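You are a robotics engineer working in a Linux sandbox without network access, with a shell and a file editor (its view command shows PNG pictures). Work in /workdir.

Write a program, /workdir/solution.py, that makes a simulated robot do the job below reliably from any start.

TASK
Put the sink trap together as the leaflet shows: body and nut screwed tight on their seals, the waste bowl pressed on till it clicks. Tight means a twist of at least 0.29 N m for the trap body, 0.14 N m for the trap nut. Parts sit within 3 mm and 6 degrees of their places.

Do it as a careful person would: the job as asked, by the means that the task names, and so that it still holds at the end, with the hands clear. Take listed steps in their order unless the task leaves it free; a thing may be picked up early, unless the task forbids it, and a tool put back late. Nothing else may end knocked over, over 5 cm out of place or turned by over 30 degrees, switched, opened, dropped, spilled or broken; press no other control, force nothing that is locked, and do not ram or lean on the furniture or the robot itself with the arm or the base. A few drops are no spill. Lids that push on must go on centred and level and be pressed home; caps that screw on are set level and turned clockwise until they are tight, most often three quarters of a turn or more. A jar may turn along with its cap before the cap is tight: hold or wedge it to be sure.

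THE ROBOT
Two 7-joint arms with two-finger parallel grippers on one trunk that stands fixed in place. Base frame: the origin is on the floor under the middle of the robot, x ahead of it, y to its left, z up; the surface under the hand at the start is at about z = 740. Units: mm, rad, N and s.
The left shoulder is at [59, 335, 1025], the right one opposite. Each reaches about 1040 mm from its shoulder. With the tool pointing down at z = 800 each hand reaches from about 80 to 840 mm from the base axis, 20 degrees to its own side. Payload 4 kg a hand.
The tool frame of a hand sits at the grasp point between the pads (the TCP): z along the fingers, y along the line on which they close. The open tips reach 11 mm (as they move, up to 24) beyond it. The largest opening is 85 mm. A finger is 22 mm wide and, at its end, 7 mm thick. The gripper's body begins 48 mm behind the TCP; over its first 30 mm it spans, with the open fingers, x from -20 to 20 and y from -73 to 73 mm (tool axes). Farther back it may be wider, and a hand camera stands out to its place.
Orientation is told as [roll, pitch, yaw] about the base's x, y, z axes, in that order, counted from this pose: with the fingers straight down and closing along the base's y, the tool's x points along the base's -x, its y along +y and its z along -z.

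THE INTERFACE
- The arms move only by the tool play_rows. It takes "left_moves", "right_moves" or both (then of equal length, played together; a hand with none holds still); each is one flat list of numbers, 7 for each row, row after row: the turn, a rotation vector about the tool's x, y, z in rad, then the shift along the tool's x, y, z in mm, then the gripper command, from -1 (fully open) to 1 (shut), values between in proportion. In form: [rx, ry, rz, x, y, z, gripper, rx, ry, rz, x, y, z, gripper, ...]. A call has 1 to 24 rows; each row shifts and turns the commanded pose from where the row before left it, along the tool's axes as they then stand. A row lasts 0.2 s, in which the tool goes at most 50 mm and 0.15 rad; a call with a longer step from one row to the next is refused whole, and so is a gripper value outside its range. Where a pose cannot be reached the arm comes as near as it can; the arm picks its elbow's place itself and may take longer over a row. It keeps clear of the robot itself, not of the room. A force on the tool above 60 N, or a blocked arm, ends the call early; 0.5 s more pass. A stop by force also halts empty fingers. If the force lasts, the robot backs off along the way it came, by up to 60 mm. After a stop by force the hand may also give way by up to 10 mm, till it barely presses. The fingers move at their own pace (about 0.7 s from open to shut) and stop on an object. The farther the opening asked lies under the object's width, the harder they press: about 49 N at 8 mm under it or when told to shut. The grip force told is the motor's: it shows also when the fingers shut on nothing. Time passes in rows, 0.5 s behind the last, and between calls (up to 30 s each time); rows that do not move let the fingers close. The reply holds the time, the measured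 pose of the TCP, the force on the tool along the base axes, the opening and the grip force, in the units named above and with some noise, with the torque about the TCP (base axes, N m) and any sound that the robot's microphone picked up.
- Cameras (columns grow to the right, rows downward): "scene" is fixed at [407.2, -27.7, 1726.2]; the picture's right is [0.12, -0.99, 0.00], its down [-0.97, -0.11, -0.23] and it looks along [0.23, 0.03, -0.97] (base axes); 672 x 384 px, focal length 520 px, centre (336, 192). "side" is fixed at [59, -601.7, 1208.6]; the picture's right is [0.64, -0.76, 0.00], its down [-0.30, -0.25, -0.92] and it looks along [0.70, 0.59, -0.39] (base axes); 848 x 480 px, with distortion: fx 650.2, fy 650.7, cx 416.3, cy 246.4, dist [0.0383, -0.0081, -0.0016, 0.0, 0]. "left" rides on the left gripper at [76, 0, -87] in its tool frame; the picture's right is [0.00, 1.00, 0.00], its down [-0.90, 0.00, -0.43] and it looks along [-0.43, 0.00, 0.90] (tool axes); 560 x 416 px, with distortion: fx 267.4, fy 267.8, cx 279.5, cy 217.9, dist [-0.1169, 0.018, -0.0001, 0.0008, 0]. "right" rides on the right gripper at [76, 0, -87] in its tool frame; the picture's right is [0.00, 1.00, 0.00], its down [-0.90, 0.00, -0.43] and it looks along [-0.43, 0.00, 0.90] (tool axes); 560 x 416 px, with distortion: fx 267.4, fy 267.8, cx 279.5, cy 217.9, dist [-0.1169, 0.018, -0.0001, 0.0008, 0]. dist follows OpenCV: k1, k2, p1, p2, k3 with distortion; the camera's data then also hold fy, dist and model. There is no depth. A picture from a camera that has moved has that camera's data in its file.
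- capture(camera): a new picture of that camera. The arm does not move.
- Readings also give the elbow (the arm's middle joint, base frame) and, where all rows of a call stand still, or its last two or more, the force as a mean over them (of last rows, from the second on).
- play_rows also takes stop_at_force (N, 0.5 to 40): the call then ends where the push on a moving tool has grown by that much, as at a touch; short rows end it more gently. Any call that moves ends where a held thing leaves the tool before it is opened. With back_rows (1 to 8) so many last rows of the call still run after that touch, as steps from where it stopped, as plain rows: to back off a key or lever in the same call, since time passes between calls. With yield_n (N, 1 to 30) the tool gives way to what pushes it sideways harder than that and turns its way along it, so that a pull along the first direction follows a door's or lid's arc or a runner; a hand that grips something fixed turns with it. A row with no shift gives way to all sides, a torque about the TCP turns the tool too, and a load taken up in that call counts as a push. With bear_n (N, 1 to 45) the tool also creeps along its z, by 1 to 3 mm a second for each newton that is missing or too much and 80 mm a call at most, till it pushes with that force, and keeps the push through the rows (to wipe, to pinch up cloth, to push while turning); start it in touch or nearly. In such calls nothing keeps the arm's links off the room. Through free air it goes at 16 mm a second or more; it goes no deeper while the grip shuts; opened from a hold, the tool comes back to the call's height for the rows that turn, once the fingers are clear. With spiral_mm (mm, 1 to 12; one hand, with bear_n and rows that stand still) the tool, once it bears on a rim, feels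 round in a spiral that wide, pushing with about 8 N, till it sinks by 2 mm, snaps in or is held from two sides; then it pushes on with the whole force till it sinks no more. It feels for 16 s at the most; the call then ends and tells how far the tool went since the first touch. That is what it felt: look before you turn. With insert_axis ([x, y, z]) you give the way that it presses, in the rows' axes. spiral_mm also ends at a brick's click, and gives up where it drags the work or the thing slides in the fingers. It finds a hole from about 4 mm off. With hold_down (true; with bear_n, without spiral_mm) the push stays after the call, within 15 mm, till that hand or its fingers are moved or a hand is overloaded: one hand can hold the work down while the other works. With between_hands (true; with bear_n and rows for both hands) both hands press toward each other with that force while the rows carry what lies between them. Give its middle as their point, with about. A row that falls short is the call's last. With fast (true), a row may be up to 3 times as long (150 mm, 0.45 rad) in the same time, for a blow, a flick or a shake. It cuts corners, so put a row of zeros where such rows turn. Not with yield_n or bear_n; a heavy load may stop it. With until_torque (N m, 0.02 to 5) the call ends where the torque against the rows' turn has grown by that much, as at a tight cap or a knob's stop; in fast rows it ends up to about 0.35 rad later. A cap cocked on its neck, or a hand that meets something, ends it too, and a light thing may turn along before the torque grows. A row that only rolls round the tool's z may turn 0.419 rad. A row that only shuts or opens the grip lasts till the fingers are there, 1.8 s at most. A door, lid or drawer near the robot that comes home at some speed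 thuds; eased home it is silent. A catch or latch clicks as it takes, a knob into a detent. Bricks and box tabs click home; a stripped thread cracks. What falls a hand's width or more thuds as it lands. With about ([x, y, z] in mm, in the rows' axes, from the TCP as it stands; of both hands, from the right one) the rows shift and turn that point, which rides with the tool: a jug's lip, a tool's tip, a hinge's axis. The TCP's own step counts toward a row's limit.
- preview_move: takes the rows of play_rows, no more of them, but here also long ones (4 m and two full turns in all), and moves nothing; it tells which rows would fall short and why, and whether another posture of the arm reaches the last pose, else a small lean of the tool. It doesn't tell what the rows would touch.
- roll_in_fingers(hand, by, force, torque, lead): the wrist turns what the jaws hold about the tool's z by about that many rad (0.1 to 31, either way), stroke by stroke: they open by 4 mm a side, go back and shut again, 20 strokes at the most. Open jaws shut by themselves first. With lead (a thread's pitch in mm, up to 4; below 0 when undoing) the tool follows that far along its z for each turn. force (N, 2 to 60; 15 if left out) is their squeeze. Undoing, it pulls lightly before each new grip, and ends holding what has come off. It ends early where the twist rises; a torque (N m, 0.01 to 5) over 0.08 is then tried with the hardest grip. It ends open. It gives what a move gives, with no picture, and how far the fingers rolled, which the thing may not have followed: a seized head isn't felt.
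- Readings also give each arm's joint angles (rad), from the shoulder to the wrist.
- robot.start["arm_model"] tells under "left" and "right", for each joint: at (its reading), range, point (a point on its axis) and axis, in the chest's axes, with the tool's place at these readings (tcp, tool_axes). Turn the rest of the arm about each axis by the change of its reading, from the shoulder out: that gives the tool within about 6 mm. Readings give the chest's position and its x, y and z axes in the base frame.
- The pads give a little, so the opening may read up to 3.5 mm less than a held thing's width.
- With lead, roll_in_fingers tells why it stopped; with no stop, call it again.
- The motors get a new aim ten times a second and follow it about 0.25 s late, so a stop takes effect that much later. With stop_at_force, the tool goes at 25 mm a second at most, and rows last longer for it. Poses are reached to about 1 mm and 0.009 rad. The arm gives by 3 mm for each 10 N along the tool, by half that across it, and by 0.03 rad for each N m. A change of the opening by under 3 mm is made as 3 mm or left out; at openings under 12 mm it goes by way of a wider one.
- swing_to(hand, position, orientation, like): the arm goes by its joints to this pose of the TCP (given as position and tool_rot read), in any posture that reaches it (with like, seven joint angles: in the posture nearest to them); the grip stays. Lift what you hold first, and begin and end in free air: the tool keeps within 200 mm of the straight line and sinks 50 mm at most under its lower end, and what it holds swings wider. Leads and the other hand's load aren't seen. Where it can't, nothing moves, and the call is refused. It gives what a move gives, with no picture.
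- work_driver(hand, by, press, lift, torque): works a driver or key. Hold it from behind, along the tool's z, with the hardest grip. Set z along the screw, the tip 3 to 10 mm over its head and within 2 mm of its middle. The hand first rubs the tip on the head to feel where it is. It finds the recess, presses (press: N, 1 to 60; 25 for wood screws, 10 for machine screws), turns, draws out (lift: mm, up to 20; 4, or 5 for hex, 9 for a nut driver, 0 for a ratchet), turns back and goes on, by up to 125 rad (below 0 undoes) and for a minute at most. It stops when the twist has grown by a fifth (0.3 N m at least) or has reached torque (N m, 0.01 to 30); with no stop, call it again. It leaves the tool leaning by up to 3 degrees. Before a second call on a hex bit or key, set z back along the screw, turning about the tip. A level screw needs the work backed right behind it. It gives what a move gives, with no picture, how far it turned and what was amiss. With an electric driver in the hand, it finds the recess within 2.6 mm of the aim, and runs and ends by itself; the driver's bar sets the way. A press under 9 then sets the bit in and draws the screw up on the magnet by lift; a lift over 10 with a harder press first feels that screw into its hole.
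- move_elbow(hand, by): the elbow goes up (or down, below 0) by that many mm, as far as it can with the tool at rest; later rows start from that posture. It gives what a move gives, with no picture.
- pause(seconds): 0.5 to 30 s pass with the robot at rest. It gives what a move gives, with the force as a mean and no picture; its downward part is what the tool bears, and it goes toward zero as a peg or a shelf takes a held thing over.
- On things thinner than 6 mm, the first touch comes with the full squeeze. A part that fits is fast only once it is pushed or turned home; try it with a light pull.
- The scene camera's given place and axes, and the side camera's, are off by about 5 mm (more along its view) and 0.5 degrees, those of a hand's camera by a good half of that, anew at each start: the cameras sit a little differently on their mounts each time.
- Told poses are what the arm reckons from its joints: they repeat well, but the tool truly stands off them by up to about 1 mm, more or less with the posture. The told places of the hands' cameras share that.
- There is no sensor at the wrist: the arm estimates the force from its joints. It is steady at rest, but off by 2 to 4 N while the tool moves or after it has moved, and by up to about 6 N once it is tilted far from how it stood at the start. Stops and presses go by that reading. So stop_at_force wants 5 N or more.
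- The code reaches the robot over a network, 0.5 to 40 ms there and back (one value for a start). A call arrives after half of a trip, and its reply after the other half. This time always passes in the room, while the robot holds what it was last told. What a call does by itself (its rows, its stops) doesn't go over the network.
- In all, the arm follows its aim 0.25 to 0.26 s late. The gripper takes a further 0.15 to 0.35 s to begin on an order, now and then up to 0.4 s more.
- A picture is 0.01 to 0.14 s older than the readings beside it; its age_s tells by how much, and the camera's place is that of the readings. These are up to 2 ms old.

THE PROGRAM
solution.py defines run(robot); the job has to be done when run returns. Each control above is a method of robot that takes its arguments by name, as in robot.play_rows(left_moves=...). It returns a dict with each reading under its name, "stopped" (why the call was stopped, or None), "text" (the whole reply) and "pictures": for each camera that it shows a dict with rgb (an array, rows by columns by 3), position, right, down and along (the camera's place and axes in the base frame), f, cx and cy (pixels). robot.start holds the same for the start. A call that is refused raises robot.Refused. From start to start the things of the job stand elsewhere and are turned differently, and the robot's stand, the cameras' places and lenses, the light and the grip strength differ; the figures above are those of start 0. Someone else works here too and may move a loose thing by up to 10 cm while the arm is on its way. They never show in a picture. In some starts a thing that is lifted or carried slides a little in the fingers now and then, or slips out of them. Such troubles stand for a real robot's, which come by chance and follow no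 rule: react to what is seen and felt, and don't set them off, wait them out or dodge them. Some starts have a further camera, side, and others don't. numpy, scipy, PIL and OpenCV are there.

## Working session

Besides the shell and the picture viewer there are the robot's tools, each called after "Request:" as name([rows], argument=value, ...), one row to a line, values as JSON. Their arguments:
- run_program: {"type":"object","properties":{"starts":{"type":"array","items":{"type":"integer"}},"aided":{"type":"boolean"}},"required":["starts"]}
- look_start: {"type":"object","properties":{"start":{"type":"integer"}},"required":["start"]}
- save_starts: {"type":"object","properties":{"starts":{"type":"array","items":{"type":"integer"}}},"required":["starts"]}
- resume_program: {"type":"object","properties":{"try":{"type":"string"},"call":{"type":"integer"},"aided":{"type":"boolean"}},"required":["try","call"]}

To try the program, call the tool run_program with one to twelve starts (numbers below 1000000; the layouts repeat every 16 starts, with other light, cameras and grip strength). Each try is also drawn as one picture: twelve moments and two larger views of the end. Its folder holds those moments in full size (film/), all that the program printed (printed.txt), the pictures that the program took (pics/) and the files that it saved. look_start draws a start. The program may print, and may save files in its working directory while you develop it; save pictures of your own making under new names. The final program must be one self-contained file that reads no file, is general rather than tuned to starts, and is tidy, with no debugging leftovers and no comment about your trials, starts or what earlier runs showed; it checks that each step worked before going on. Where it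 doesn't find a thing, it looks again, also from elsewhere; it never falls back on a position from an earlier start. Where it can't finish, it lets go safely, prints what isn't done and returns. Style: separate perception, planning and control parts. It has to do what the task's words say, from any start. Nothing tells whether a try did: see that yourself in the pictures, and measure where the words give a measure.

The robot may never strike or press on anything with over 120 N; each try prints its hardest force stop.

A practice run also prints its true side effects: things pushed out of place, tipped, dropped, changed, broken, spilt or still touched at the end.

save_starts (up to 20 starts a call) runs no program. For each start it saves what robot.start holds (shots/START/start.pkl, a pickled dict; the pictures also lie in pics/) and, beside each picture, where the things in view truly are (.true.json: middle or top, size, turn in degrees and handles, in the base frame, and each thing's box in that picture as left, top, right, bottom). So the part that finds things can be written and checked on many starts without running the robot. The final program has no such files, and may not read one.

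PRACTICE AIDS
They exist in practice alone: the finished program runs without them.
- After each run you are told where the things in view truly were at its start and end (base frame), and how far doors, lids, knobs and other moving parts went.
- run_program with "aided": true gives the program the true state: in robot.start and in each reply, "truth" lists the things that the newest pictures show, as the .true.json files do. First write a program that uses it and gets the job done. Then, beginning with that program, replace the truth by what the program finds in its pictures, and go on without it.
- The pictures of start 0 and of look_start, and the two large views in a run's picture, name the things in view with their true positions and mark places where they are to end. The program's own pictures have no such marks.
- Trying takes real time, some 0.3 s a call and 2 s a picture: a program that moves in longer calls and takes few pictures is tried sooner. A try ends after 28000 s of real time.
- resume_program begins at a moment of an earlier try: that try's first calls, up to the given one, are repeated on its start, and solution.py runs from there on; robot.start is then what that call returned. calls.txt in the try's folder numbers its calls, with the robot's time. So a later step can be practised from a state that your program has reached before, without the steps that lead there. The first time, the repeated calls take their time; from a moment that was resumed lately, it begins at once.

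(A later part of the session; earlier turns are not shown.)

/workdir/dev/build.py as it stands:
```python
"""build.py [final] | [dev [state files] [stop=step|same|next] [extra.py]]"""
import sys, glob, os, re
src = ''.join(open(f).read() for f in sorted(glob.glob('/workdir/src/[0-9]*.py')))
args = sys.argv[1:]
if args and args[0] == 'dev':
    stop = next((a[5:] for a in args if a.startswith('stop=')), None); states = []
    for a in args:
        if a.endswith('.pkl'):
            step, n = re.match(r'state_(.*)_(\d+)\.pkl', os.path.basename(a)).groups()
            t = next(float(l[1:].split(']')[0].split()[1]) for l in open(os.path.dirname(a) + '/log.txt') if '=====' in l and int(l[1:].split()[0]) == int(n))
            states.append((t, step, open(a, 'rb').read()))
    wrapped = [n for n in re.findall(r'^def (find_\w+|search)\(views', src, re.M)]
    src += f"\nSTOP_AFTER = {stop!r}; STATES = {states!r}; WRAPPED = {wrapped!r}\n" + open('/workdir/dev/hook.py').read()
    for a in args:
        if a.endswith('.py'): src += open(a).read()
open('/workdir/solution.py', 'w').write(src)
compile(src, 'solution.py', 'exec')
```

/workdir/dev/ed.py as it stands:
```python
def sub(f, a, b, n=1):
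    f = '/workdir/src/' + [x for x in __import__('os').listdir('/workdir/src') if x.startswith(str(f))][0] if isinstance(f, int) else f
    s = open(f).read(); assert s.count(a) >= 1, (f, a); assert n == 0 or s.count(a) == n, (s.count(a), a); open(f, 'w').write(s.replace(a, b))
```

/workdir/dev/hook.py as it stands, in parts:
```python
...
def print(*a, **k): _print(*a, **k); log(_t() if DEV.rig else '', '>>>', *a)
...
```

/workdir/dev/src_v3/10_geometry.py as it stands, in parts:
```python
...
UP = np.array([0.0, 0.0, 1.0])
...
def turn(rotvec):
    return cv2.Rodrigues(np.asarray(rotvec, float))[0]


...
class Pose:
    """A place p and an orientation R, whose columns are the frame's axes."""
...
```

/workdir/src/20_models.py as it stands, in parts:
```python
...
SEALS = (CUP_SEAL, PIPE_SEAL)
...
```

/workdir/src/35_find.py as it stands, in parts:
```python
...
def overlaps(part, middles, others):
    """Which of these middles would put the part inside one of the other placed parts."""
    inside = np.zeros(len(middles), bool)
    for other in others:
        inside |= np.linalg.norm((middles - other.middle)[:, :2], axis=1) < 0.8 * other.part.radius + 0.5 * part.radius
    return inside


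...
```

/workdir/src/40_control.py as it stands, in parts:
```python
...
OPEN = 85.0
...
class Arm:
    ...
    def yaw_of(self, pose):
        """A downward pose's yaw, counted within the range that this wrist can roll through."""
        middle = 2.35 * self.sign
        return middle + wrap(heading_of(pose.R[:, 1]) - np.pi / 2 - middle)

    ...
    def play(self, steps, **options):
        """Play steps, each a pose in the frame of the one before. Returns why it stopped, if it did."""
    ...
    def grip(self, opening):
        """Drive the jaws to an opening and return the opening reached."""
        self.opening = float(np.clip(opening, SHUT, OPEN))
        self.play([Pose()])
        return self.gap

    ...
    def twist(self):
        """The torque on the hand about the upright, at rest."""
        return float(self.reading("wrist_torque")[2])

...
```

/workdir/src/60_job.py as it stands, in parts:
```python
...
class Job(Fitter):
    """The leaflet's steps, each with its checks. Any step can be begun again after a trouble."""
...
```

Request:
resume_program(try="044_start33", call=458, aided=true)

```text
start 33: the program ran to its end; ended at 1149 s after 147 calls; force stops 0; side effects: none; picture: runs/053_start33/film.png
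truly, at the start (base frame, mm): trap cup middle [539.0, -64.0, 767.0], turned 4.0 degrees; cup seal middle [553.0, 78.0, 754.0], turned -86.0 degrees; dip pipe middle [654.0, 70.0, 794.0], turned -86.0 degrees; pipe seal middle [547.0, 173.0, 755.0], turned -86.0 degrees; waste strainer middle [633.0, -284.0, 752.0], turned -93.0 degrees; waste stopper middle [532.0, -372.0, 760.0], turned -93.0 degrees; trap body middle [639.0, 164.0, 781.0], turned -86.0 degrees; trap nut middle [537.0, -276.0, 755.0], turned -93.0 degrees; waste bowl middle [628.0, -376.0, 765.0], turned -93.0 degrees; parts tray middle [598.0, 129.0, 746.0], turned -86.0 degrees; parts tray middle [583.0, -327.0, 746.0], turned -93.0 degrees; leaflet middle [835.0, -124.0, 873.0], turned -86.0 degrees
truly, at the end (base frame, mm): trap cup middle [422.0, -1.0, 767.0], turned 0.0 degrees; cup seal middle [422.0, 0.0, 779.0], turned -100.0 degrees; dip pipe middle [421.0, -1.0, 861.0], turned -90.0 degrees; pipe seal middle [422.0, -1.0, 858.0], turned -91.0 degrees; waste strainer middle [633.0, -284.0, 752.0], turned -93.0 degrees; waste stopper middle [532.0, -372.0, 760.0], turned -93.0 degrees; trap body middle [422.0, -15.0, 818.0], turned -89.0 degrees; trap nut middle [422.0, -1.0, 854.0], turned -40.0 degrees; waste bowl middle [628.0, -376.0, 765.0], turned -93.0 degrees; parts tray middle [597.0, 129.0, 746.0], turned -86.0 degrees; parts tray middle [583.0, -327.0, 746.0], turned -93.0 degrees; leaflet middle [835.0, -124.0, 873.0], turned -86.0 degrees
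The trap nut is tight: 0.71 N m.
```

```bash
cd /workdir; for r in 049_start32 050_start32 051_start37 052_start36 053_start33; do echo "== $r"; cut -c1-200 runs/$r/log.txt | grep -v "d_leaning\|  T " | head -34; done
```

```text
== 049_start32
[171  292.8] ===== fit_cup_seal
[177  298.0]   search 173l,175l,177l 3.8s: seal 0.58 [451.   10.  766.5] tilt40.3 err[1.7 1.4 0.3] tt90 || seal 0.36 [465.7  14.6 762.8] tilt63.8 err[17.3  6.  -4.1] tt90
[209  346.5]   search 183l,185r,187l,189r,191l,193r,195l,197r,199l,201r,203l,205r,207l,209r 48.9s: seal 0.80 [448.2   9.  770.4] tilt90.7 err[0.3 0.  2.4] tt90 || seal 0.71 [449.1   5.8 773.7] tilt90.
[216  384.6]   search 212l,214l,216l 3.7s: seal 0.40 [450.7  17.3 773.9] tilt72.9 err[2.6 8.4 6.6] tt90 || seal 0.39 [455.8  13.3 766.1] tilt73.1 err[ 7.7  4.4 -1.3] tt90
[222  393.1]   search 218l,220l,222l 4.1s: seal 0.40 [454.5  14.3 767.9] tilt73.0 err[6.5 5.4 0.6] tt90 || seal 0.28 [448.8   7.5 764. ] tilt57.5 err[ 0.2 -1.1 -2.8] tt90
[228  402.2]   search 224l,226l,228l 3.8s: seal 0.74 [448.2   9.3 768.6] tilt90.5 err[0.3 0.4 0.6] tt90 || seal 0.39 [448.8  18.2 777.3] tilt73.0 err[ 0.8  9.3 10. ] tt90
[230  407.8]   find_near 230l 0.1s: trap 0.81 [420.4   0.2 739.9] tilt0.0 err[-0.6  0.2 -0.1] tt0
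[246  430.2]   search 242l,244l,246l 4.9s: seal 0.90 [448.5  10.3 769.9] tilt89.9 err[-0.4  0.3  0.9] tt90 || seal 0.90 [452.9  12.5 770. ] tilt90.0 err[-0.2  0.4  1. ] tt90
[251  444.9]   find_near 251l 0.0s: seal 0.60 [449.5  10.4 770.9] tilt89.8 err[0.6 0.4 1.9] tt90
[264  472.2]   find_near 264l 0.1s: trap 0.82 [334.9   0.1 739.9] tilt0.0 err[-0.1  1.1 -0.1] tt0
[280  495.6]   search 276l,278l,280l 5.1s: seal 0.83 [373.9 271.6 740.7] tilt0.0 err[-0.1  0.6  0.1] tt0 || seal 0.46 [372.3 271.6 748.7] tilt16.0 err[-1.6  0.   7.9] tt0
[285  508.8]   find_near 285l 0.0s: seal 0.61 [373.7 271.5 740.4] tilt0.0 err[-0.3  0.5 -0.3] tt0
[295  526.1]   _and_load 294l,295r 0.3s: trap 0.72 [419.8   0.6 739.9] tilt0.0 err[-0.2  0.6 -0.1] tt0 || seal 0.80 [420.4   1.1 807.8] tilt0.4 err[0.4 0.1 0.1] tt0
[299  528.4]   _and_load 298l,299r 0.3s: trap 0.73 [419.8   0.5 739.9] tilt0.0 err[-0.2  0.5 -0.1] tt0 || seal 0.77 [419.9   0.5 799.5] tilt0.2 err[-0.1  0.5 -0.1] tt1
[304  532.9]   and_rider 303l,304r 0.3s: trap 0.81 [419.7   0.6 739.9] tilt0.0 err[-0.3  0.6 -0.1] tt0 || seal 0.70 [419.7   1.6 775.2] tilt1.3 err[-0.4  0.6 -1.4] tt0
[313  543.9]   and_rider 312l,313r 0.3s: trap 0.79 [419.8   0.  739.9] tilt0.0 err[-0.2  0.  -0.1] tt0 || seal 0.69 [419.6   1.1 775.8] tilt2.4 err[-0.4  0.  -0.8] tt0
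real 311 cpu 81 pics 44
== 050_start32
[106  196.4] ===== fit_cup_seal
[109  198.1]   and_rider 108l,109r 0.4s: trap 0.79 [418.6   0.5 739.9] tilt0.0 err[-0.4  0.5 -0.1] tt0 || seal 0.00 [427.    1.2 775.8] tilt19.8 err[-15.5 -17.4   9. ] tt80
[119  212.3]   search 115l,117l,119l 4.4s: seal 0.56 [443.5  24.2 767.6] tilt102.4 err[-0.2  4.7 -1.9] tt80 || seal 0.51 [443.6  19.5 766.9] tilt72.9 err[ 3.3  2.9 -1.4] tt80
[121  218.1]   find_near 121l 0.1s: trap 0.79 [418.6   0.3 740. ] tilt0.0 err[-0.4  0.3 -0. ] tt0
[137  241.6]   search 133l,135l,137l 4.7s: seal 0.82 [393.8 -27.6 758.9] tilt41.4 err[-0.   0.5 -0.3] tt42 || seal 0.54 [393.9 -26.6 762.3] tilt45.9 err[0.1 1.5 3. ] tt42
[143  251.3]   search 139l,141l,143l 4.9s: seal 0.83 [393.8 -27.7 759.1] tilt41.6 err[-0.1  0.3 -0.2] tt42 || seal 0.40 [393.4 -26.8 763.4] tilt75.8 err[-3.6 -0.8  3. ] tt42
[148  264.5]   find_near 148l 0.1s: seal 0.73 [393.9 -27.9 759.5] tilt41.7 err[0.  0.2 0.3] tt42
   ! [153  273.5] play l n23  [383.3, 155.3, 802.9] [-0.002, -0.442, 1.271] F[-0.4, 1.0, -0.5] T-0.03 g0.0 stopped in row 13 (left hand): the held thing left the tool; the commanded pose is now the me
[153  273.5] TROUBLE the cup seal slipped out of the fingers
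[153  273.5] >>> fit cup seal: the cup seal slipped out of the fingers
[161  284.8]   find_near 161l 0.1s: trap 0.82 [358.8 -59.8 740. ] tilt0.0 err[-0.2  0.2 -0. ] tt0
[173  302.7] ===== fit_cup_seal
[179  308.9]   search 175l,177l,179l 5.2s: seal 0.81 [365.5  75.5 740.6] tilt0.0 err[-0.5  0.5 -0. ] tt0 || seal 0.69 [364.8  76.3 743.4] tilt5.7 err[-1.2  1.1  2.7] tt0
[185  318.8]   search 181l,183l,185l 4.4s: seal 0.85 [365.8  75.9 740.2] tilt0.0 err[-0.2  0.9 -0.5] tt0 || seal 0.79 [365.3  75.8 741.6] tilt4.7 err[-0.6  0.6  1. ] tt0
[190  331.4]   find_near 190l 0.0s: seal 0.61 [365.3  75.6 740.5] tilt0.0 err[-0.7  0.6 -0.1] tt0
[200  347.2]   _and_load 199l,200r 0.3s: trap 0.72 [420.4   0.7 740. ] tilt0.0 err[ 0.4  0.7 -0. ] tt0 || seal 0.80 [420.9   0.5 807.8] tilt0.5 err[-0.1  0.5  0.1] tt0
[204  349.3]   _and_load 203l,204r 0.3s: trap 0.74 [420.    0.6 740. ] tilt0.0 err[ 0.   0.6 -0. ] tt0 || seal 0.77 [419.9   0.6 799.1] tilt0.2 err[-0.1  0.6 -0.6] tt1
[209  353.4]   and_rider 208l,209r 0.3s: trap 0.81 [420.2   0.8 739.9] tilt0.0 err[ 0.2  0.8 -0.1] tt0 || seal 0.71 [420.3   1.8 775.4] tilt2.1 err[ 0.3  0.7 -1.2] tt0
[218  364.4]   and_rider 217l,218r 0.3s: trap 0.79 [420.4   0.3 739.8] tilt0.0 err[ 0.4  0.3 -0.2] tt0 || seal 0.68 [420.4   1.3 775.5] tilt2.3 err[ 0.4  0.3 -1.2] tt0
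real 192 cpu 31 pics 29
== 051_start37
[ 98  186.5] ===== fit_cup_seal
[101  188.3]   and_rider 100l,101r 0.4s: trap 0.82 [422.1  -0.7 739.9] tilt0.0 err[ 0.1 -1.7 -0.1] tt0 || seal 0.00 [416.1  -1.9 789.3] tilt19.6 err[-40.9 -37.7  30.6] tt42
[111  202.8]   search 107l,109l,111l 4.8s: seal 0.86 [455.2  32.3 760.5] tilt42.1 err[-0.6 -1.7  1.2] tt42 || seal 0.43 [454.4  33.9 765.9] tilt88.1 err[-4.8 -1.8  4.9] tt42
[117  213.0]   search 113l,115l,117l 4.9s: seal 0.86 [455.8  32.3 759.5] tilt41.8 err[ 0.  -1.7  0.3] tt42 || seal 0.37 [455.1  32.5 763.9] tilt74.5 err[-3.9 -3.5  3.5] tt42
[119  220.1]   find_near 119l 0.1s: trap 0.81 [422.   -0.8 740. ] tilt0.0 err[-0.  -1.8 -0. ] tt0
[135  243.6]   search 131l,133l,135l 4.8s: seal 0.84 [394.2 -27.2 758.2] tilt41.2 err[ 0.4 -1.2 -1. ] tt42 || seal 0.83 [394.2 -27.2 758. ] tilt41.0 err[ 0.4 -1.2 -1.3] tt42
[141  253.6]   search 137l,139l,141l 4.3s: seal 0.85 [394.2 -27.5 758.1] tilt41.7 err[ 0.3 -1.5 -1.1] tt42 || seal 0.35 [391.1 -28.6 769.5] tilt73.3 err[-6.  -4.4  9.2] tt42
[146  266.4]   find_near 146l 0.0s: seal 0.77 [394.1 -27.  758.9] tilt41.8 err[ 0.2 -1.  -0.3] tt42
[158  291.4]   find_near 158l 0.1s: trap 0.81 [360.3 -61.3 739.9] tilt0.0 err[-0.7 -1.3 -0.1] tt0
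[174  315.1]   search 170l,172l,174l 4.6s: seal 0.88 [376.9 267.6 740.6] tilt0.0 err[-0.1 -1.4 -0.1] tt0 || seal 0.85 [376.6 267.6 741.9] tilt2.9 err[-0.4 -1.5  1.2] tt0
[179  327.9]   find_near 179l 0.0s: seal 0.65 [376.9 268.  739.7] tilt0.0 err[-0.1 -1.  -1. ] tt0
[190  345.7]   _and_load 189l,190r 0.3s: trap 0.75 [420.1  -0.5 739.9] tilt0.0 err[ 0.1 -1.5 -0.1] tt0 || seal 0.82 [420.1  -0.2 807.9] tilt0.4 err[ 0.1 -1.1 -0.8] tt0
[195  348.7]   _and_load 194l,195r 0.3s: trap 0.76 [420.2  -0.5 739.9] tilt0.0 err[ 0.2 -1.5 -0.1] tt0 || seal 0.79 [420.3  -0.6 798.1] tilt0.0 err[ 0.3 -1.6 -0.6] tt0
[200  353.0]   and_rider 199l,200r 0.3s: trap 0.83 [420.2  -0.4 739.9] tilt0.0 err[ 0.2 -1.4 -0.1] tt0 || seal 0.69 [420.2  -0.3 776.1] tilt0.4 err[ 0.2 -1.3 -0.6] tt0
[213  366.9]   and_rider 212l,213r 0.3s: trap 0.83 [420.4  -1.1 739.9] tilt0.0 err[ 0.4 -1.1 -0.1] tt0 || seal 0.68 [420.3  -1.1 776.4] tilt1.3 err[ 0.3 -1.1 -0.3] tt0
real 211 cpu 30 pics 29
== 052_start36
[509  848.0] ===== fit_pipe_seal
[515  852.7]   search 511r,513r,515r 4.0s: seal 0.82 [787.1 -58.5 740.1] tilt0.0 err[ 0.1  1.5 -0.1] tt180 || seal 0.50 [782.2 -60.7 748.1] tilt12.4 err[-4.8 -0.1  7.8] tt180
[516  852.7]    preview right hand would fall short: row 2 (row 2: joint 7 at its end (1 is at the shoulder); short by 12.0 mm and 0.07 rad; another posture of the arm reache
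[521  866.6]   find_near 521r 0.0s: seal 0.66 [787.5 -59.1 739.7] tilt0.0 err[ 0.5  0.9 -0.5] tt180
[538  896.1]   search 534r,536r,538r 4.3s: seal 0.74 [ 373.2 -267.5  739.8] tilt0.0 err[ 0.2  0.5 -1.4] tt178 || seal 0.55 [ 371.1 -267.7  745.8] tilt15.1 err[-1.4 -0.2  4.5] tt178
[543  908.7]   find_near 543r 0.0s: seal 0.61 [ 373.1 -267.3  740.3] tilt0.0 err[ 0.1  0.7 -0.9] tt178
[554  931.5]   find_near 554l 0.0s: seal 0.79 [ 384.9 -139.9  739.5] tilt0.0 err[-0.1  0.1 -0.7] tt180
[559  939.9]   find_near 559l 0.0s: seal 0.64 [ 384.6 -140.1  740.2] tilt0.0 err[-0.4 -0.1 -0. ] tt180
[570  958.5]   _and_load 569l,570r 0.9s: trap 0.63 [419.2  -0.5 740. ] tilt0.0 sp-88 err[ 0.2 -0.5 -0. ] tt0 || seal 0.58 [419.3  -0.8 924.7] tilt0.4 err[ 0.3  0.2 -0.5] tt180
[573  960.6]   _and_load 572l,573r 0.8s: trap 0.62 [419.2  -0.5 740.1] tilt0.0 sp-88 err[ 0.2 -0.5  0.1] tt0 || seal 0.64 [419.3  -0.6 914.8] tilt0.2 err[ 0.3 -0.6 -0.4] tt180
[578  965.4]   and_rider 577l,578r 0.6s: trap 0.63 [419.2  -0.1 739.9] tilt0.0 sp-88 err[ 0.2 -1.1 -0.1] tt0 || seal 0.76 [419.3  -0.7 908.9] tilt0.8 err[ 0.3 -0.8 -1.3] tt180
   ! [585  978.8] play l n3  [420.0, -1.8, 884.1] [-0.003, -0.006, 0.005] F[-0.7, 0.2, -1.9] T-0.08 g33.9 stopped in row 3 (left hand): the held thing left the tool; the commanded pose is now the meas
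[590  982.2]   and_rider 589l,590r 0.7s: trap 0.65 [419.9  -1.6 739.8] tilt0.0 sp-88 err[-0.1 -0.6 -0.2] tt0 || seal 0.73 [420.   -2.2 853.8] tilt2.1 err[-0.1 -0.1 -1.4] tt180
real 187 cpu 16 pics 18
== 053_start33
[458  771.2] ===== fit_nut
[461  771.9]   and_rider 460r,461l 1.8s: trap 0.62 [421.3  -2.1 739.9] tilt0.0 sp-89 err[ 0.3 -1.1 -0.1] tt0 || nut 0.00 [428.6   1.4 842.6] tilt10.2 err[-286.1  287.4  102.4] tt180
[471  788.8]   search 467r,469r,471r 3.4s: nut 0.34 [540.9  91.  762.6] tilt87.7 err[-172.7  386.9   12. ] tt180 || nut 0.28 [545.4  69.2 762.8] tilt86.9 err[-168.6  365.    12.4] tt180
[503  835.4]   search 477l,479r,481l,483r,485l,487r,489l,491r,493l,495r,497l,499r,501l,503r 53.6s: nut 0.76 [ 713.  -287.6  761.9] tilt179.6 err[-0.  -2.7  0. ] tt180 || nut 0.64 [924.7  68.7 770.5] t
[510  875.3]   search 506r,508r,510r 7.5s: nut 0.76 [ 712.5 -286.8  761.5] tilt179.2 err[-0.4 -1.9 -0.4] tt180 || nut 0.42 [ 711.7 -282.9  760.1] tilt71.3 err[-6.5 -6.8 12.6] tt180
[515  893.4]   find_near 515r 0.1s: nut 0.54 [ 711.5 -286.5  761.9] tilt179.5 err[-1.4 -1.6 -0. ] tt180
[534  928.8]   search 530r,532r,534r 4.2s: nut 0.76 [ 384.9 -282.5  765.1] tilt90.6 err[-1.  -1.6 -0. ] tt90 || nut 0.26 [ 390.2 -267.5  749.7] tilt19.8 err[ 0.6  1.9 -5. ] tt90
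[540  946.5]   find_near 540r 0.1s: nut 0.54 [ 384.9 -281.3  765. ] tilt90.5 err[-1.1 -0.4 -0.1] tt90
[558  976.3]   search 554r,556r,558r 4.6s: nut 0.82 [ 374.7 -271.1  739.9] tilt0.0 err[-0.3 -1.1 -0.2] tt0 || nut 0.35 [ 374.6 -274.5  760.6] tilt76.0 err[-7.7  3.2 12.3] tt0
[563  989.6]   find_near 563r 0.0s: nut 0.73 [ 374.5 -270.8  739.9] tilt0.0 err[-0.5 -0.8 -0.2] tt0
[574 1008.7]   _and_load 573r,574l 1.1s: trap 0.63 [421.1  -1.8 739.9] tilt0.0 sp-89 err[ 0.1 -0.8 -0.1] tt0 || nut 0.63 [421.8  -2.8 924.1] tilt0.4 err[-0.3 -0.8  0. ] tt0
[577 1011.0]   _and_load 576r,577l 1.2s: trap 0.62 [421.3  -1.6 740.1] tilt0.0 sp-90 err[ 0.3 -0.6  0.1] tt0 || nut 0.62 [421.7  -1.6 914.2] tilt0.3 err[-0.2 -0.6  0.1] tt1
[582 1020.4]   and_rider 581r,582l 0.7s: trap 0.59 [420.8  -2.8 739.9] tilt0.0 sp-87 err[-0.2 -0.8 -0.1] tt0 || nut 0.61 [421.   -2.8 850.6] tilt0.8 err[-0.1 -0.7 -0.5] tt0
   ! [592 1131.5] roll r n0 {'by': 9.0, 'force': 20, 'lead': 3.0, 'torque': 0.2} [421.3, -1.6, 873.1] [-0.009, 0.012, 3.051] F[-1.2, -1.4, -0.4] T-0.23 g73.1 the twist at the wrist rose to the torque 
[605 1148.7]   and_rider 604r,605l 0.6s: trap 0.58 [421.1  -2.  740. ] tilt0.0 sp-89 err[-0.9 -1.  -0. ] tt0 || nut 0.58 [421.2  -2.1 842.6] tilt0.4 err[-0.8 -1.1 -0.5] tt0
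[605 1148.7] >>> The trap nut is tight: 0.71 N m.
real 788 cpu 89 pics 39
```

```bash
cd /workdir; sed -n '/\[59[0-9] /p;/\[60[0-9] /p' runs/053_start33/moves.txt | cut -c1-200; grep -h "is tight" runs/04[34]*/printed.txt | sort | uniq -c
```

```text
[590 1069.7] roll r n0 {'by': 9.0, 'force': 20, 'lead': 3.0, 'torque': 0.2} [420.9, -2.2, 875.2] [-0.005, -0.004, -2.717] F[-0.4, -1.5, -0.4] T-0.35 g73.1  fingers rolled: 9.006 | strokes: 4 j[0.469, 
[591 1107.7] roll r n0 {'by': 9.0, 'force': 20, 'lead': 3.0, 'torque': 0.2} [420.7, -1.4, 872.3] [-0.004, -0.007, 0.848] F[-0.2, -1.3, -0.5] T-0.23 g73.1  fingers rolled: 9.006 | strokes: 4 j[1.166, 0
[592 1131.5] roll r n0 {'by': 9.0, 'force': 20, 'lead': 3.0, 'torque': 0.2} [421.3, -1.6, 873.1] [-0.009, 0.012, 3.051] F[-1.2, -1.4, -0.4] T-0.23 g73.1 the twist at the wrist rose to the torque asked
[593 1133.3] play r n1  [421.2, -1.2, 873.3] [-0.01, 0.012, 3.053] F[-0.8, -1.0, -0.1] T-0.18 g49.3   j[0.794, 0.59, 0.087, 1.637, -0.059, 0.902, -0.775]
[594 1134.4] play r n3  [421.2, -1.2, 873.3] [-0.009, 0.012, 3.053] F[-1.4, -1.9, 1.2] T-0.15 g49.3   j[0.794, 0.59, 0.087, 1.637, -0.059, 0.902, -0.775]
[595 1135.7] play r n4  [421.1, -1.1, 873.3] [-0.009, 0.012, 3.037] F[-0.9, -2.1, -0.7] T0.16 g49.3   j[0.796, 0.59, 0.091, 1.637, -0.063, 0.902, -0.787]
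[596 1137.0] play r n4  [421.0, -1.1, 873.3] [-0.009, 0.012, 3.032] F[-0.2, -1.4, -0.7] T0.06 g49.3   j[0.798, 0.59, 0.093, 1.637, -0.063, 0.902, -0.792]
[597 1138.4] play r n4  [420.8, -1.6, 873.4] [-0.009, 0.012, 3.025] F[-1.0, -1.3, -1.0] T0.59 g49.3   j[0.799, 0.588, 0.094, 1.639, -0.065, 0.902, -0.798]
[598 1139.5] play r n1  [420.9, -1.5, 873.5] [-0.01, 0.012, 3.007] F[-0.2, -0.9, -0.8] T-0.07 g68.4   j[0.803, 0.588, 0.099, 1.639, -0.068, 0.902, -0.813]
[599 1141.2] play r n6  [420.4, -2.1, 944.5] [-0.01, 0.012, 3.007] F[0.8, -1.2, -0.7] T-0.37 g68.4   j[0.806, 0.497, 0.105, 1.538, -0.054, 1.093, -0.824]
[600 1142.5] play l n1  [421.4, 4.7, 817.8] [-0.033, 1.522, 1.538] F[0.5, 3.5, 0.6] T-0.08 g85.3   j[-0.7, 1.772, -1.044, 1.969, -0.688, 0.374, 2.714]
[601 1144.2] play l n6  [420.4, 75.4, 821.0] [-0.03, 1.522, 1.542] F[1.3, 2.6, 0.7] T-0.35 g85.3   j[-0.833, 1.665, -0.937, 1.969, -0.606, 0.559, 2.641]
[602 1145.5] play l n4  [421.5, 112.2, 860.9] [0.009, 1.421, 1.581] F[2.0, 1.7, 0.5] T-0.5 g85.3   j[-0.88, 1.436, -0.935, 2.039, -0.642, 0.597, 2.548]
[603 1148.7] play r n10  [420.0, -1.9, 945.7] [0.013, -0.012, -0.002] F[-0.9, -1.2, -0.3] T-0.13 g68.4   j[0.059, 0.993, -1.492, 1.508, 1.0, 1.525, 1.606]
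      1 The trap body is tight: 0.44 N m.
      1 The trap body is tight: 0.52 N m.
      1 The trap body is tight: 0.53 N m.
      2 The trap body is tight: 0.54 N m.
      3 The trap body is tight: 0.55 N m.
      3 The trap body is tight: 0.56 N m.
      3 The trap body is tight: 0.57 N m.
      1 The trap body is tight: 0.58 N m.
      1 The trap body is tight: 0.59 N m.
      2 The trap body is tight: 0.60 N m.
      1 The trap body is tight: 0.61 N m.
      1 The trap body is tight: 0.62 N m.
      1 The trap body is tight: 0.63 N m.
      1 The trap nut is tight: 0.31 N m.
      2 The trap nut is tight: 0.34 N m.
      1 The trap nut is tight: 0.37 N m.
      2 The trap nut is tight: 0.40 N m.
      3 The trap nut is tight: 0.41 N m.
      3 The trap nut is tight: 0.42 N m.
      2 The trap nut is tight: 0.43 N m.
      1 The trap nut is tight: 0.45 N m.
      1 The trap nut is tight: 0.46 N m.
      1 The trap nut is tight: 0.49 N m.
      1 The trap nut is tight: 0.53 N m.
      1 The trap nut is tight: 0.55 N m.
```

```bash
cd /workdir; grep -il "crack" runs/*/*.txt | head; grep -h "heard" runs/*/moves.txt | grep -o "heard: [^|j]*" | sort | uniq -c | sort -rn | head; cat dev/x_probe.py | head -60; grep -h "tight" runs/0[0-3]*/printed.txt | sort | uniq -c | sort -k7 | tail -50
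```

```text
     28 heard: snap 
     14 heard: thud 
      1 heard: thud, thud 

def tp(p, yaw, pitch): return Pose(p, turn(yaw * UP) @ turn([0, pitch, 0]) @ FINGERS_DOWN)
def _run(robot):
    job = Job(robot); rig = job.rig
    for a in rig.arms: a.grip(OPEN); job.go_home(a)
    def preview(a, *goals):
        steps = [x.inverse() @ y for x, y in zip((a.aim, *goals), goals)]
        rows = [round(float(v), 6) for s in steps for v in (*rotvec_of(s.R), *s.p, -1)]
        try: r = robot.preview_move(**{a.side + '_moves': rows}); print({k: v for k, v in r.items() if not k.startswith(('left_', 'right_', 'chest', 'truth'))})
        except Exception as e: print('EXC', e)
    a = rig.right
    preview(a, tp([400, -270, 900], -1.57, 0), tp([375, -270, 790], -1.57, 0.9), tp([375, -270, 790], -1.57, -0.7))
    preview(a, tp([700, -270, 900], 0, 0), tp([720, -270, 790], 0, 0.9))
    preview(a, tp([375, -200, 900], 0, 0), tp([375, -200, 790], 0, -0.9))
    preview(a, tp([480, 200, 1000], 0, 0))
    for a in rig.arms:
        s = a.sign
        a.move(tp([375, 270 * s, 880], s * np.pi / 2, 0))
        for pitch in (0.9, 0, -0.7, 0, 0.9, 0):
            a.move(tp([375, 270 * s, 800], s * np.pi / 2, pitch)); print(a.side, pitch, a.reading('joint angles').round(2).tolist(), a.reading('elbow'), a.pose.p, a.reading('wrist_force'))
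        a.move(tp([420, 0, 900], 0, 0))
        for yaw in (0, 1.5, 3.0, 0):
            q = a.reading('joint angles'); q[6] -= s * (s * yaw - a.yaw_of(a.pose)); a.swing(tp([420, 0, 900], s * yaw, 0), q); print('spin', yaw, a.reading('joint angles').round(2).tolist(), a.pose.p, rig.readings['t'])
        a.move(tp([430, 400 * s, 1000], 0, 0))
      1 [176  254.6] ===== tighten_body
      1 [176  267.4] ===== tighten_body
      1 [180  282.2] ===== tighten_body
      1 [184  284.2] ===== tighten_body
      1 [203  311.4] ===== tighten_body
      1 [212  323.0] ===== tighten_body
      1 [220  338.2] ===== tighten_body
      1 [227  335.4] ===== tighten_body
      1 [259  382.2] ===== tighten_body
      1 [327  448.2] ===== tighten_body
      1 [353  471.8] ===== tighten_body
      3 [174  253.6] ===== tighten_body
      2 The trap nut is tight: 0.35 N m.
      2 The trap nut is tight: 0.38 N m.
      2 The trap nut is tight: 0.42 N m.
      1 The trap nut is tight: 0.46 N m.
      1 The trap body is tight: 0.53 N m.
      1 The trap body is tight: 0.54 N m.
      4 The trap body is tight: 0.55 N m.
      1 The trap body is tight: 0.56 N m.
      1 The trap body is tight: 0.60 N m.
      2 The trap body is tight: 0.61 N m.
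      1 The trap nut is tight: 0.63 N m.
      1 Not done: tighten_body: the trap body is not tight yet
      1 [247  348.0] TROUBLE the trap body is not tight yet
      3 Not done: fit cup seal, fit body, tighten body, turn spout away, fit pipe, fit pipe seal, fit nut, fit bowl, fit strainer, fit stopper, stand clear
      2 Not done: set out cup, fit cup seal, fit body, tighten body, turn spout away, fit pipe, fit pipe seal, fit nut, fit bowl, fit strainer, fit stopper, stand clear
      2 Not done: tighten_body: play_rows was refused: -1.002353 is not a number from -1 to 1
```

```bash
cd /workdir; cat > /tmp/p1.py <<'EOF'
exec(open('/workdir/dev/ed.py').read())
sub(35, '''    """Which of these middles would put the part inside one of the other placed parts."""
    inside = np.zeros(len(middles), bool)
    for other in others:
''', '''    """Which of these middles would put the part inside one of the others; a seal may lie anywhere."""
    inside = np.zeros(len(middles), bool)
    for other in () if part in SEALS else others:
''')
EOF
python3 /tmp/p1.py; cp -r src dev/src_v4; cat > dev/x_twist.py <<'EOF'

def _run(robot):
    job = Job(robot); rig = job.rig
    arm = rig.right if rig.right.points_down else rig.left; vice = rig.other(arm)
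    for k in range(22):
        arm.play([Pose(R=turn(0.01 * UP))] + [Pose()] * 3)
        print(k, round(arm.yaw_of(arm.pose), 3), arm.twist(), vice.twist(), rig.sounds)
        if rig.sounds or (arm.twist() - vice.twist()) / 2 > 1.6: break
    arm.grip(OPEN); vice.grip(OPEN)
EOF
python3 dev/build.py dev dev/x_twist.py; grep -n "T0\.[3-9]" runs/043_start16/moves.txt | cut -c1-170 | head -20; grep "=====\|tight" runs/043_start16/log.txt; sed -n '595,599p' runs/053_start33/calls.txt
```

```text
5:[  5    8.9] swin r n0  [459.8, -249.6, 999.7] [0.002, 0.0, 0.0] F[0.2, 0.1, 0.7] T0.36 g85.2   j[-0.408, 0.403, -0.85, 1.658, 0.318, 1.225, 2.63]
7:[  8   12.4] play r n6  [600.4, -200.2, 999.9] [0.002, 0.001, 0.0] F[0.4, -1.1, -0.6] T0.35 g85.2   j[-0.108, 0.733, -0.74, 1.105, 0.469, 1.464, 2.599]
8:[ 10   24.7] paus r n0 {'seconds': 0.5} [600.2, -200.1, 999.7] [0.002, 0.0, 0.0] F[-0.1, -1.1, -0.1] T0.42 g85.2   j[-0.11, 0.731, -0.742, 1.11, 0.469, 1.459, 2.597]
10:[ 13   28.2] play r n1  [624.4, -96.8, 890.2] [0.002, 0.0, -0.002] F[1.8, -1.2, 0.4] T0.45 g85.2   j[0.113, 0.937, -0.667, 1.051, 0.541, 1.311, 2.438]
11:[ 16   29.6] play r n1  [624.4, -96.9, 890.4] [0.0, 0.0, -0.002] F[1.9, -1.2, 0.5] T0.46 g85.2   j[0.113, 0.937, -0.667, 1.051, 0.541, 1.311, 2.438]
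12:[ 17   33.1] play r n15 {'stop_at_force': 10.0} [624.1, -97.8, 814.6] [0.0, 0.0, 0.0] F[1.1, -0.2, 0.6] T0.31 g85.2   j[0.112, 1.019, -0.632, 1.141, 0.583, 1.152, 2.40
16:[ 22   38.6] play r n1  [624.4, -96.3, 780.4] [-0.005, 0.0, 0.007] F[1.2, -1.0, 3.5] T0.37 g57.6   j[0.122, 1.065, -0.611, 1.159, 0.607, 1.094, 2.389]
18:[ 24   42.8] play r n11  [419.7, 0.2, 802.2] [-0.004, 0.003, -0.004] F[0.4, 0.5, -0.2] T0.33 g57.6   j[0.368, 0.819, -0.614, 1.662, 0.588, 0.86, 1.908]
19:[ 25   46.4] play r n13 {'stop_at_force': 7.0} [420.0, 0.6, 780.5] [0.004, 0.002, -0.004] F[0.2, -2.0, 1.3] T0.37 g57.6 stopped in row 13 (right hand): the force on th
21:[ 27   49.2] play r n5  [420.6, 0.0, 816.6] [0.005, 0.0, -0.004] F[1.4, -0.2, 0.6] T0.42 g84.8   j[0.351, 0.794, -0.635, 1.658, 0.576, 0.881, 1.922]
27:[ 37   66.2] swin r n0  [419.0, -0.1, 832.7] [-0.002, 0.0, -3.0] F[1.0, -0.7, 0.5] T0.34 g84.8   j[0.379, 0.749, -0.586, 1.648, 0.501, 0.899, -1.019]
29:[ 40   81.8] play r n23  [431.2, -399.4, 1001.1] [0.0, 0.004, -0.002] F[1.5, 1.5, 0.6] T0.41 g84.8   j[-1.011, 0.443, -1.168, 1.737, 0.428, 1.253, 2.878]
36:[ 52  110.7] paus r n0 {'seconds': 0.5} [431.1, -399.3, 1000.7] [0.0, 0.006, 0.0] F[1.5, 1.0, 0.5] T0.54 g84.4   j[-1.009, 0.445, -1.166, 1.737, 0.428, 1.255, 2.876]
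37:[ 53  112.4] play r n6  [460.9, -249.6, 1000.4] [-0.001, 0.007, -0.002] F[0.3, 0.5, 0.8] T0.33 g84.4   j[-0.522, 0.496, -1.082, 1.644, 0.452, 1.286, 2.498]
38:[ 54  116.5] swin r n0  [419.8, -240.5, 979.9] [0.014, 1.272, -1.557] F[0.8, 1.9, 0.0] T0.36 g84.8   j[-0.998, 0.841, -0.721, 1.95, -0.707, 1.171, 2.41]
67:[ 91  162.2] paus r n0 {'seconds': 0.5} [417.0, -114.3, 830.1] [-0.014, 1.421, -1.583] F[0.3, 1.8, 1.5] T0.3 g84.4   j[-0.806, 1.417, -0.771, 2.014, -0.806, 0.696, 2.7
98:[135  218.3] paus r n0 {'seconds': 0.5} [417.0, -114.2, 830.1] [-0.014, 1.421, -1.581] F[0.2, 0.8, 0.9] T0.44 g84.4   j[-0.806, 1.417, -0.771, 2.014, -0.805, 0.696, 2.
173:[231  379.6] paus r n0 {'seconds': 0.5} [417.0, -114.2, 830.1] [-0.014, 1.42, -1.581] F[0.6, 1.7, 1.7] T0.4 g84.4   j[-0.808, 1.419, -0.773, 2.014, -0.803, 0.695, 2.7
174:[232  380.8] play r n3  [431.2, -134.6, 830.1] [-0.009, 1.421, -1.577] F[1.3, 1.8, 1.1] T0.5 g84.4   j[-0.817, 1.391, -0.744, 1.955, -0.761, 0.777, 2.714]
192:[254  408.9] play r n4  [432.1, -89.9, 798.8] [0.0, 1.1, -1.569] F[1.2, 1.1, 0.8] T0.31 g84.8   j[-0.648, 1.239, -0.798, 2.059, -0.883, 0.419, 2.662]
[  1    1.1] ===== get_ready
[ 10   24.7] ===== set_out_cup
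[ 52  110.7] ===== fit_cup_seal
[ 71  138.3] ===== fit_cup_seal
[ 91  162.2] ===== fit_cup_seal
[135  218.3] ===== fit_body
[231  379.6] ===== tighten_body
[269  429.0] >>> The trap body is tight: 0.60 N m.
[270  430.0] ===== turn_spout_away
[288  455.8] ===== fit_pipe
[314  488.2] ===== fit_pipe_seal
[358  541.2] ===== fit_nut
[416  722.0] >>> The trap nut is tight: 0.53 N m.
[417  723.6] ===== fit_bowl
[453  776.3] ===== fit_strainer
[499  830.2] ===== fit_stopper
[539  883.5] ===== stand_clear
595 1135.7 s play_rows
596 1137.0 s play_rows
597 1138.4 s play_rows
598 1139.5 s play_rows
599 1141.2 s play_rows
```

Request:
resume_program(try="053_start33", call=597, aided=true)

```text
start 33: the program ran to its end; ended at 1170 s after 24 calls; force stops 0; side effects: none; picture: runs/054_start33/film.png
truly, at the start (base frame, mm): trap cup middle [539.0, -64.0, 767.0], turned 4.0 degrees; cup seal middle [553.0, 78.0, 754.0], turned -86.0 degrees; dip pipe middle [654.0, 70.0, 794.0], turned -86.0 degrees; pipe seal middle [547.0, 173.0, 755.0], turned -86.0 degrees; waste strainer middle [633.0, -284.0, 752.0], turned -93.0 degrees; waste stopper middle [532.0, -372.0, 760.0], turned -93.0 degrees; trap body middle [639.0, 164.0, 781.0], turned -86.0 degrees; trap nut middle [537.0, -276.0, 755.0], turned -93.0 degrees; waste bowl middle [628.0, -376.0, 765.0], turned -93.0 degrees; parts tray middle [598.0, 129.0, 746.0], turned -86.0 degrees; parts tray middle [583.0, -327.0, 746.0], turned -93.0 degrees; leaflet middle [835.0, -124.0, 873.0], turned -86.0 degrees
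truly, at the end (base frame, mm): trap cup middle [421.0, -1.0, 767.0], turned -10.0 degrees; cup seal middle [422.0, -1.0, 779.0], turned -111.0 degrees; dip pipe middle [421.0, -1.0, 861.0], turned -101.0 degrees; pipe seal middle [421.0, -2.0, 858.0], turned -101.0 degrees; waste strainer middle [633.0, -284.0, 752.0], turned -93.0 degrees; waste stopper middle [532.0, -372.0, 760.0], turned -93.0 degrees; trap body middle [419.0, -14.0, 818.0], turned -100.0 degrees; trap nut middle [421.0, -1.0, 854.0], turned -50.0 degrees; waste bowl middle [628.0, -376.0, 765.0], turned -93.0 degrees; parts tray middle [597.0, 129.0, 746.0], turned -86.0 degrees; parts tray middle [583.0, -327.0, 746.0], turned -93.0 degrees; leaflet middle [835.0, -124.0, 873.0], turned -86.0 degrees
0 -3.263 0.72 -1.12 []
1 -3.269 0.74 -1.15 []
2 -3.277 0.83 -1.2 []
3 -3.286 0.92 -1.19 []
4 -3.297 0.84 -1.17 []
5 -3.311 0.91 -1.2 []
6 -3.321 0.85 -1.2 []
7 -3.332 0.87 -1.17 []
8 -3.344 0.88 -1.15 []
9 -3.356 0.81 -1.1 []
10 -3.36 0.81 -1.08 []
11 -3.374 0.76 -1.05 []
12 -3.387 0.63 -1.15 []
13 -3.398 0.45 -1.04 []
14 -3.408 0.5 -1.02 []
15 -3.419 0.47 -1.05 []
16 -3.429 0.47 -1.09 []
17 -3.438 0.58 -1.17 []
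18 -3.444 0.67 -1.06 []
19 -3.447 0.68 -1.11 []
20 -3.458 0.71 -1.2 []
21 -3.464 0.7 -1.32 []
```

```bash
cd /workdir; sed -n '/\[2[56][0-9] /p' runs/043_start16/moves.txt | cut -c1-150; sed -n '/\[40[0-9] /p;/\[41[0-3] /p' runs/043_start16/moves.txt | cut -c1-150
```

```text
[250  404.4] play l n5 {'stop_at_force': 7.0} [431.4, -21.9, 861.8] [0.002, 0.003, -1.372] F[-1.5, 2.0, 1.5] T0.16 g58.4   j[1.37, 0.915, 1.15, 1.566,
[251  405.1] play l n1  [431.5, -22.0, 862.2] [0.002, 0.003, -1.372] F[-1.5, 1.9, 1.6] T0.18 g58.4   j[1.37, 0.915, 1.15, 1.566, -0.864, 1.244, -1.841
[252  405.8] play l n1  [432.5, -22.7, 863.8] [-0.002, -0.002, -1.367] F[-0.8, 1.2, 0.9] T0.09 g58.4   j[1.367, 0.911, 1.148, 1.562, -0.866, 1.248, -1
[253  407.6] play l n1  [432.3, -23.0, 863.8] [-0.002, -0.002, -1.367] F[-0.8, 1.3, 1.1] T0.06 g38.4   j[1.367, 0.911, 1.148, 1.562, -0.866, 1.248, -1
[254  408.9] play r n4  [432.1, -89.9, 798.8] [0.0, 1.1, -1.569] F[1.2, 1.1, 0.8] T0.31 g84.8   j[-0.648, 1.239, -0.798, 2.059, -0.883, 0.419, 2.662]
[255  412.4] play r n15 {'stop_at_force': 9.0} [432.5, -26.7, 766.6] [0.0, 1.101, -1.569] F[1.2, 0.0, 0.6] T0.48 g84.4   j[-0.567, 1.442, -0.939, 2.02
[256  413.2] play r n1  [432.7, -27.1, 766.6] [0.002, 1.101, -1.567] F[1.2, 0.1, 0.7] T0.49 g84.4   j[-0.569, 1.44, -0.939, 2.03, -0.869, 0.173, 2.667
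[257  413.9] play r n1  [431.9, -28.6, 766.6] [0.004, 1.099, -1.574] F[0.3, 1.5, 0.7] T0.38 g84.8   j[-0.581, 1.452, -0.951, 2.04, -0.871, 0.15, 2.674
[258  414.6] play r n1  [431.8, -26.9, 767.2] [0.002, 1.101, -1.567] F[0.3, 1.1, 2.3] T0.3 g84.4   j[-0.569, 1.442, -0.941, 2.032, -0.867, 0.171, 2.66
[259  415.3] play r n1  [431.7, -28.3, 766.9] [0.004, 1.1, -1.567] F[1.6, 1.4, 2.2] T0.43 g84.8   j[-0.572, 1.44, -0.941, 2.033, -0.866, 0.169, 2.667]
[260  417.3] play r n1  [431.8, -28.3, 767.1] [0.0, 1.099, -1.571] F[1.9, 0.8, 2.4] T0.52 g58.4   j[-0.572, 1.44, -0.941, 2.033, -0.867, 0.171, 2.667]
[261  418.4] play l n3  [432.2, -23.0, 863.9] [-0.002, -0.002, -1.367] F[-1.5, 1.1, 0.6] T0.08 g38.4   j[1.367, 0.911, 1.148, 1.562, -0.866, 1.248, -1
[262  419.8] play l n4  [432.6, -22.9, 863.9] [-0.002, -0.001, -1.379] F[0.2, -0.5, 0.8] T0.42 g38.4   j[1.365, 0.909, 1.145, 1.562, -0.864, 1.244, -1
[263  421.1] play l n4  [432.7, -23.0, 863.9] [-0.002, -0.002, -1.383] F[0.3, -0.4, 1.3] T0.5 g38.4   j[1.363, 0.909, 1.145, 1.562, -0.864, 1.244, -1.
[264  422.4] play l n4  [432.8, -23.0, 863.9] [-0.002, -0.002, -1.39] F[0.8, -0.4, 1.1] T0.62 g38.4   j[1.363, 0.908, 1.143, 1.562, -0.862, 1.244, -1.
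[265  423.5] play l n1  [432.3, -23.0, 863.5] [-0.002, -0.002, -1.409] F[0.0, 0.9, 0.4] T0.1 g58.4   j[1.363, 0.906, 1.138, 1.564, -0.86, 1.241, -1.80
[266  424.6] play r n1  [431.7, -28.3, 766.9] [0.0, 1.1, -1.569] F[0.7, 1.2, 0.4] T0.48 g85.2   j[-0.572, 1.44, -0.941, 2.033, -0.866, 0.171, 2.667]
[267  426.4] play r n6  [431.9, -90.8, 798.7] [0.002, 1.1, -1.569] F[0.9, 1.1, 1.5] T0.43 g85.2   j[-0.665, 1.255, -0.824, 2.061, -0.831, 0.396, 2.616
[268  427.7] play r n4  [431.9, -137.3, 831.4] [-0.023, 1.423, -1.597] F[1.1, 3.0, 0.3] T0.52 g85.2   j[-0.843, 1.41, -0.775, 1.955, -0.721, 0.756, 2.
[269  429.0] play l n4  [432.6, -23.2, 888.3] [0.0, -0.003, -1.406] F[-0.6, -0.3, 1.4] T0.05 g58.4   j[1.368, 0.871, 1.159, 1.534, -0.824, 1.283, -1.8
[400  642.5] roll r n0 {'by': 9.0, 'force': 20, 'lead': 3.0, 'torque': 0.2} [418.7, -1.6, 876.1] [0.009, 0.003, -2.721] F[-0.3, -1.2, 0.4] T0.21 g73.6
[401  679.3] roll r n0 {'by': 9.0, 'force': 20, 'lead': 3.0, 'torque': 0.2} [417.5, -1.6, 873.8] [-0.004, 0.002, 0.848] F[0.5, 0.4, 0.6] T0.16 g73.6  
[402  703.5] roll r n0 {'by': 9.0, 'force': 20, 'lead': 3.0, 'torque': 0.2} [417.9, -1.1, 874.9] [-0.007, 0.003, -3.115] F[0.4, -1.1, -0.1] T0.32 g73.
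[403  705.4] play r n1  [417.9, -0.9, 875.1] [-0.009, 0.003, -3.114] F[0.4, -0.7, 0.0] T0.31 g49.2   j[0.768, 0.586, 0.044, 1.634, -0.037, 0.913, -0.6
[404  706.5] play r n3  [417.9, -0.9, 875.1] [-0.009, 0.003, -3.114] F[0.4, -0.8, 0.0] T0.3 g49.2   j[0.768, 0.586, 0.044, 1.634, -0.037, 0.913, -0.68
[405  707.8] play r n4  [417.8, -0.9, 875.1] [-0.009, 0.004, -3.126] F[1.3, -1.3, 0.8] T0.57 g49.2   j[0.77, 0.586, 0.047, 1.634, -0.038, 0.913, -0.69
[406  709.1] play r n4  [417.8, -0.9, 875.1] [-0.009, 0.004, -3.136] F[0.2, -1.3, 0.7] T0.61 g49.2   j[0.771, 0.586, 0.051, 1.635, -0.04, 0.913, -0.7]
[407  710.4] play r n4  [417.7, -0.9, 875.1] [-0.009, 0.004, 3.138] F[0.3, 0.3, 1.6] T0.49 g49.2   j[0.773, 0.586, 0.052, 1.635, -0.042, 0.913, -0.709
[408  711.8] play r n4  [417.6, -0.9, 875.1] [-0.009, 0.003, 3.133] F[-0.5, -0.6, 1.9] T0.72 g49.2   j[0.775, 0.586, 0.054, 1.635, -0.042, 0.913, -0.7
[409  712.9] play r n1  [418.0, -1.2, 875.2] [-0.007, 0.003, 3.121] F[0.1, -0.9, 0.7] T0.26 g68.4   j[0.777, 0.586, 0.058, 1.635, -0.044, 0.913, -0.72
[410  714.6] play r n6  [416.9, -1.4, 945.1] [-0.009, 0.003, 3.121] F[-0.8, 0.1, 2.0] T0.31 g68.4   j[0.778, 0.496, 0.059, 1.536, -0.035, 1.101, -0.73
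[411  715.9] play l n1  [418.7, 5.8, 817.5] [0.004, 1.522, 1.576] F[-1.6, 1.6, -0.7] T0.19 g85.2   j[-0.712, 1.787, -1.052, 1.979, -0.658, 0.354, 2.69
[412  717.6] play l n6  [418.6, 75.8, 820.9] [-0.005, 1.522, 1.569] F[-0.2, 1.7, -0.6] T-0.1 g85.2   j[-0.845, 1.677, -0.948, 1.976, -0.581, 0.545, 2.
[413  718.9] play l n4  [418.2, 113.2, 861.0] [0.0, 1.421, 1.569] F[-2.2, 1.8, -1.2] T0.23 g85.2   j[-0.89, 1.447, -0.946, 2.042, -0.613, 0.59, 2.527]
```

```bash
cd /workdir; python3 dev/build.py; cat > dev/lint.py <<'EOF'
import ast, re, collections
src = open('/workdir/solution.py').read(); tree = ast.parse(src)
words = collections.Counter(re.findall(r'\w+', src))
for node in ast.walk(tree):
    if isinstance(node, (ast.FunctionDef, ast.ClassDef)) and words[node.name] < 2: print('unused', node.name)
    if isinstance(node, ast.FunctionDef):
        names = collections.Counter(n.id for n in ast.walk(node) if isinstance(n, ast.Name) and isinstance(n.ctx, ast.Load))
        for a in node.args.args:
            if a.arg != 'self' and not names[a.arg]: print('unused arg', node.name, a.arg)
        for n in ast.walk(node):
            if isinstance(n, ast.Name) and isinstance(n.ctx, ast.Store) and not names[n.id] and n.id != '_': print('unused local', node.name, n.id)
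for node in tree.body:
    if isinstance(node, ast.Assign):
        for t in node.targets:
            if words[t.id] < 2: print('unused', t.id)
attrs = collections.Counter(n.attr for n in ast.walk(tree) if isinstance(n, ast.Attribute) and isinstance(n.ctx, ast.Load))
for n in ast.walk(tree):
    if isinstance(n, ast.Attribute) and isinstance(n.ctx, ast.Store) and not attrs[n.attr]: print('unused attr', n.attr)
for i, l in enumerate(src.split('\n'), 1):
    if len(l) > 120: print('long', i, len(l), l.strip()[:60])
print(len(src.split('\n')), 'lines'); print([m.start() for m in re.finditer(r'\n\n\n\n', src)], re.findall(r'[^\n]\n\n(# =====|def |class )', src))
EOF
python3 dev/lint.py
```

```text
unused arg slanting_grasps arm
unused __matmul__
2150 lines
[67218] ['# =====']
```

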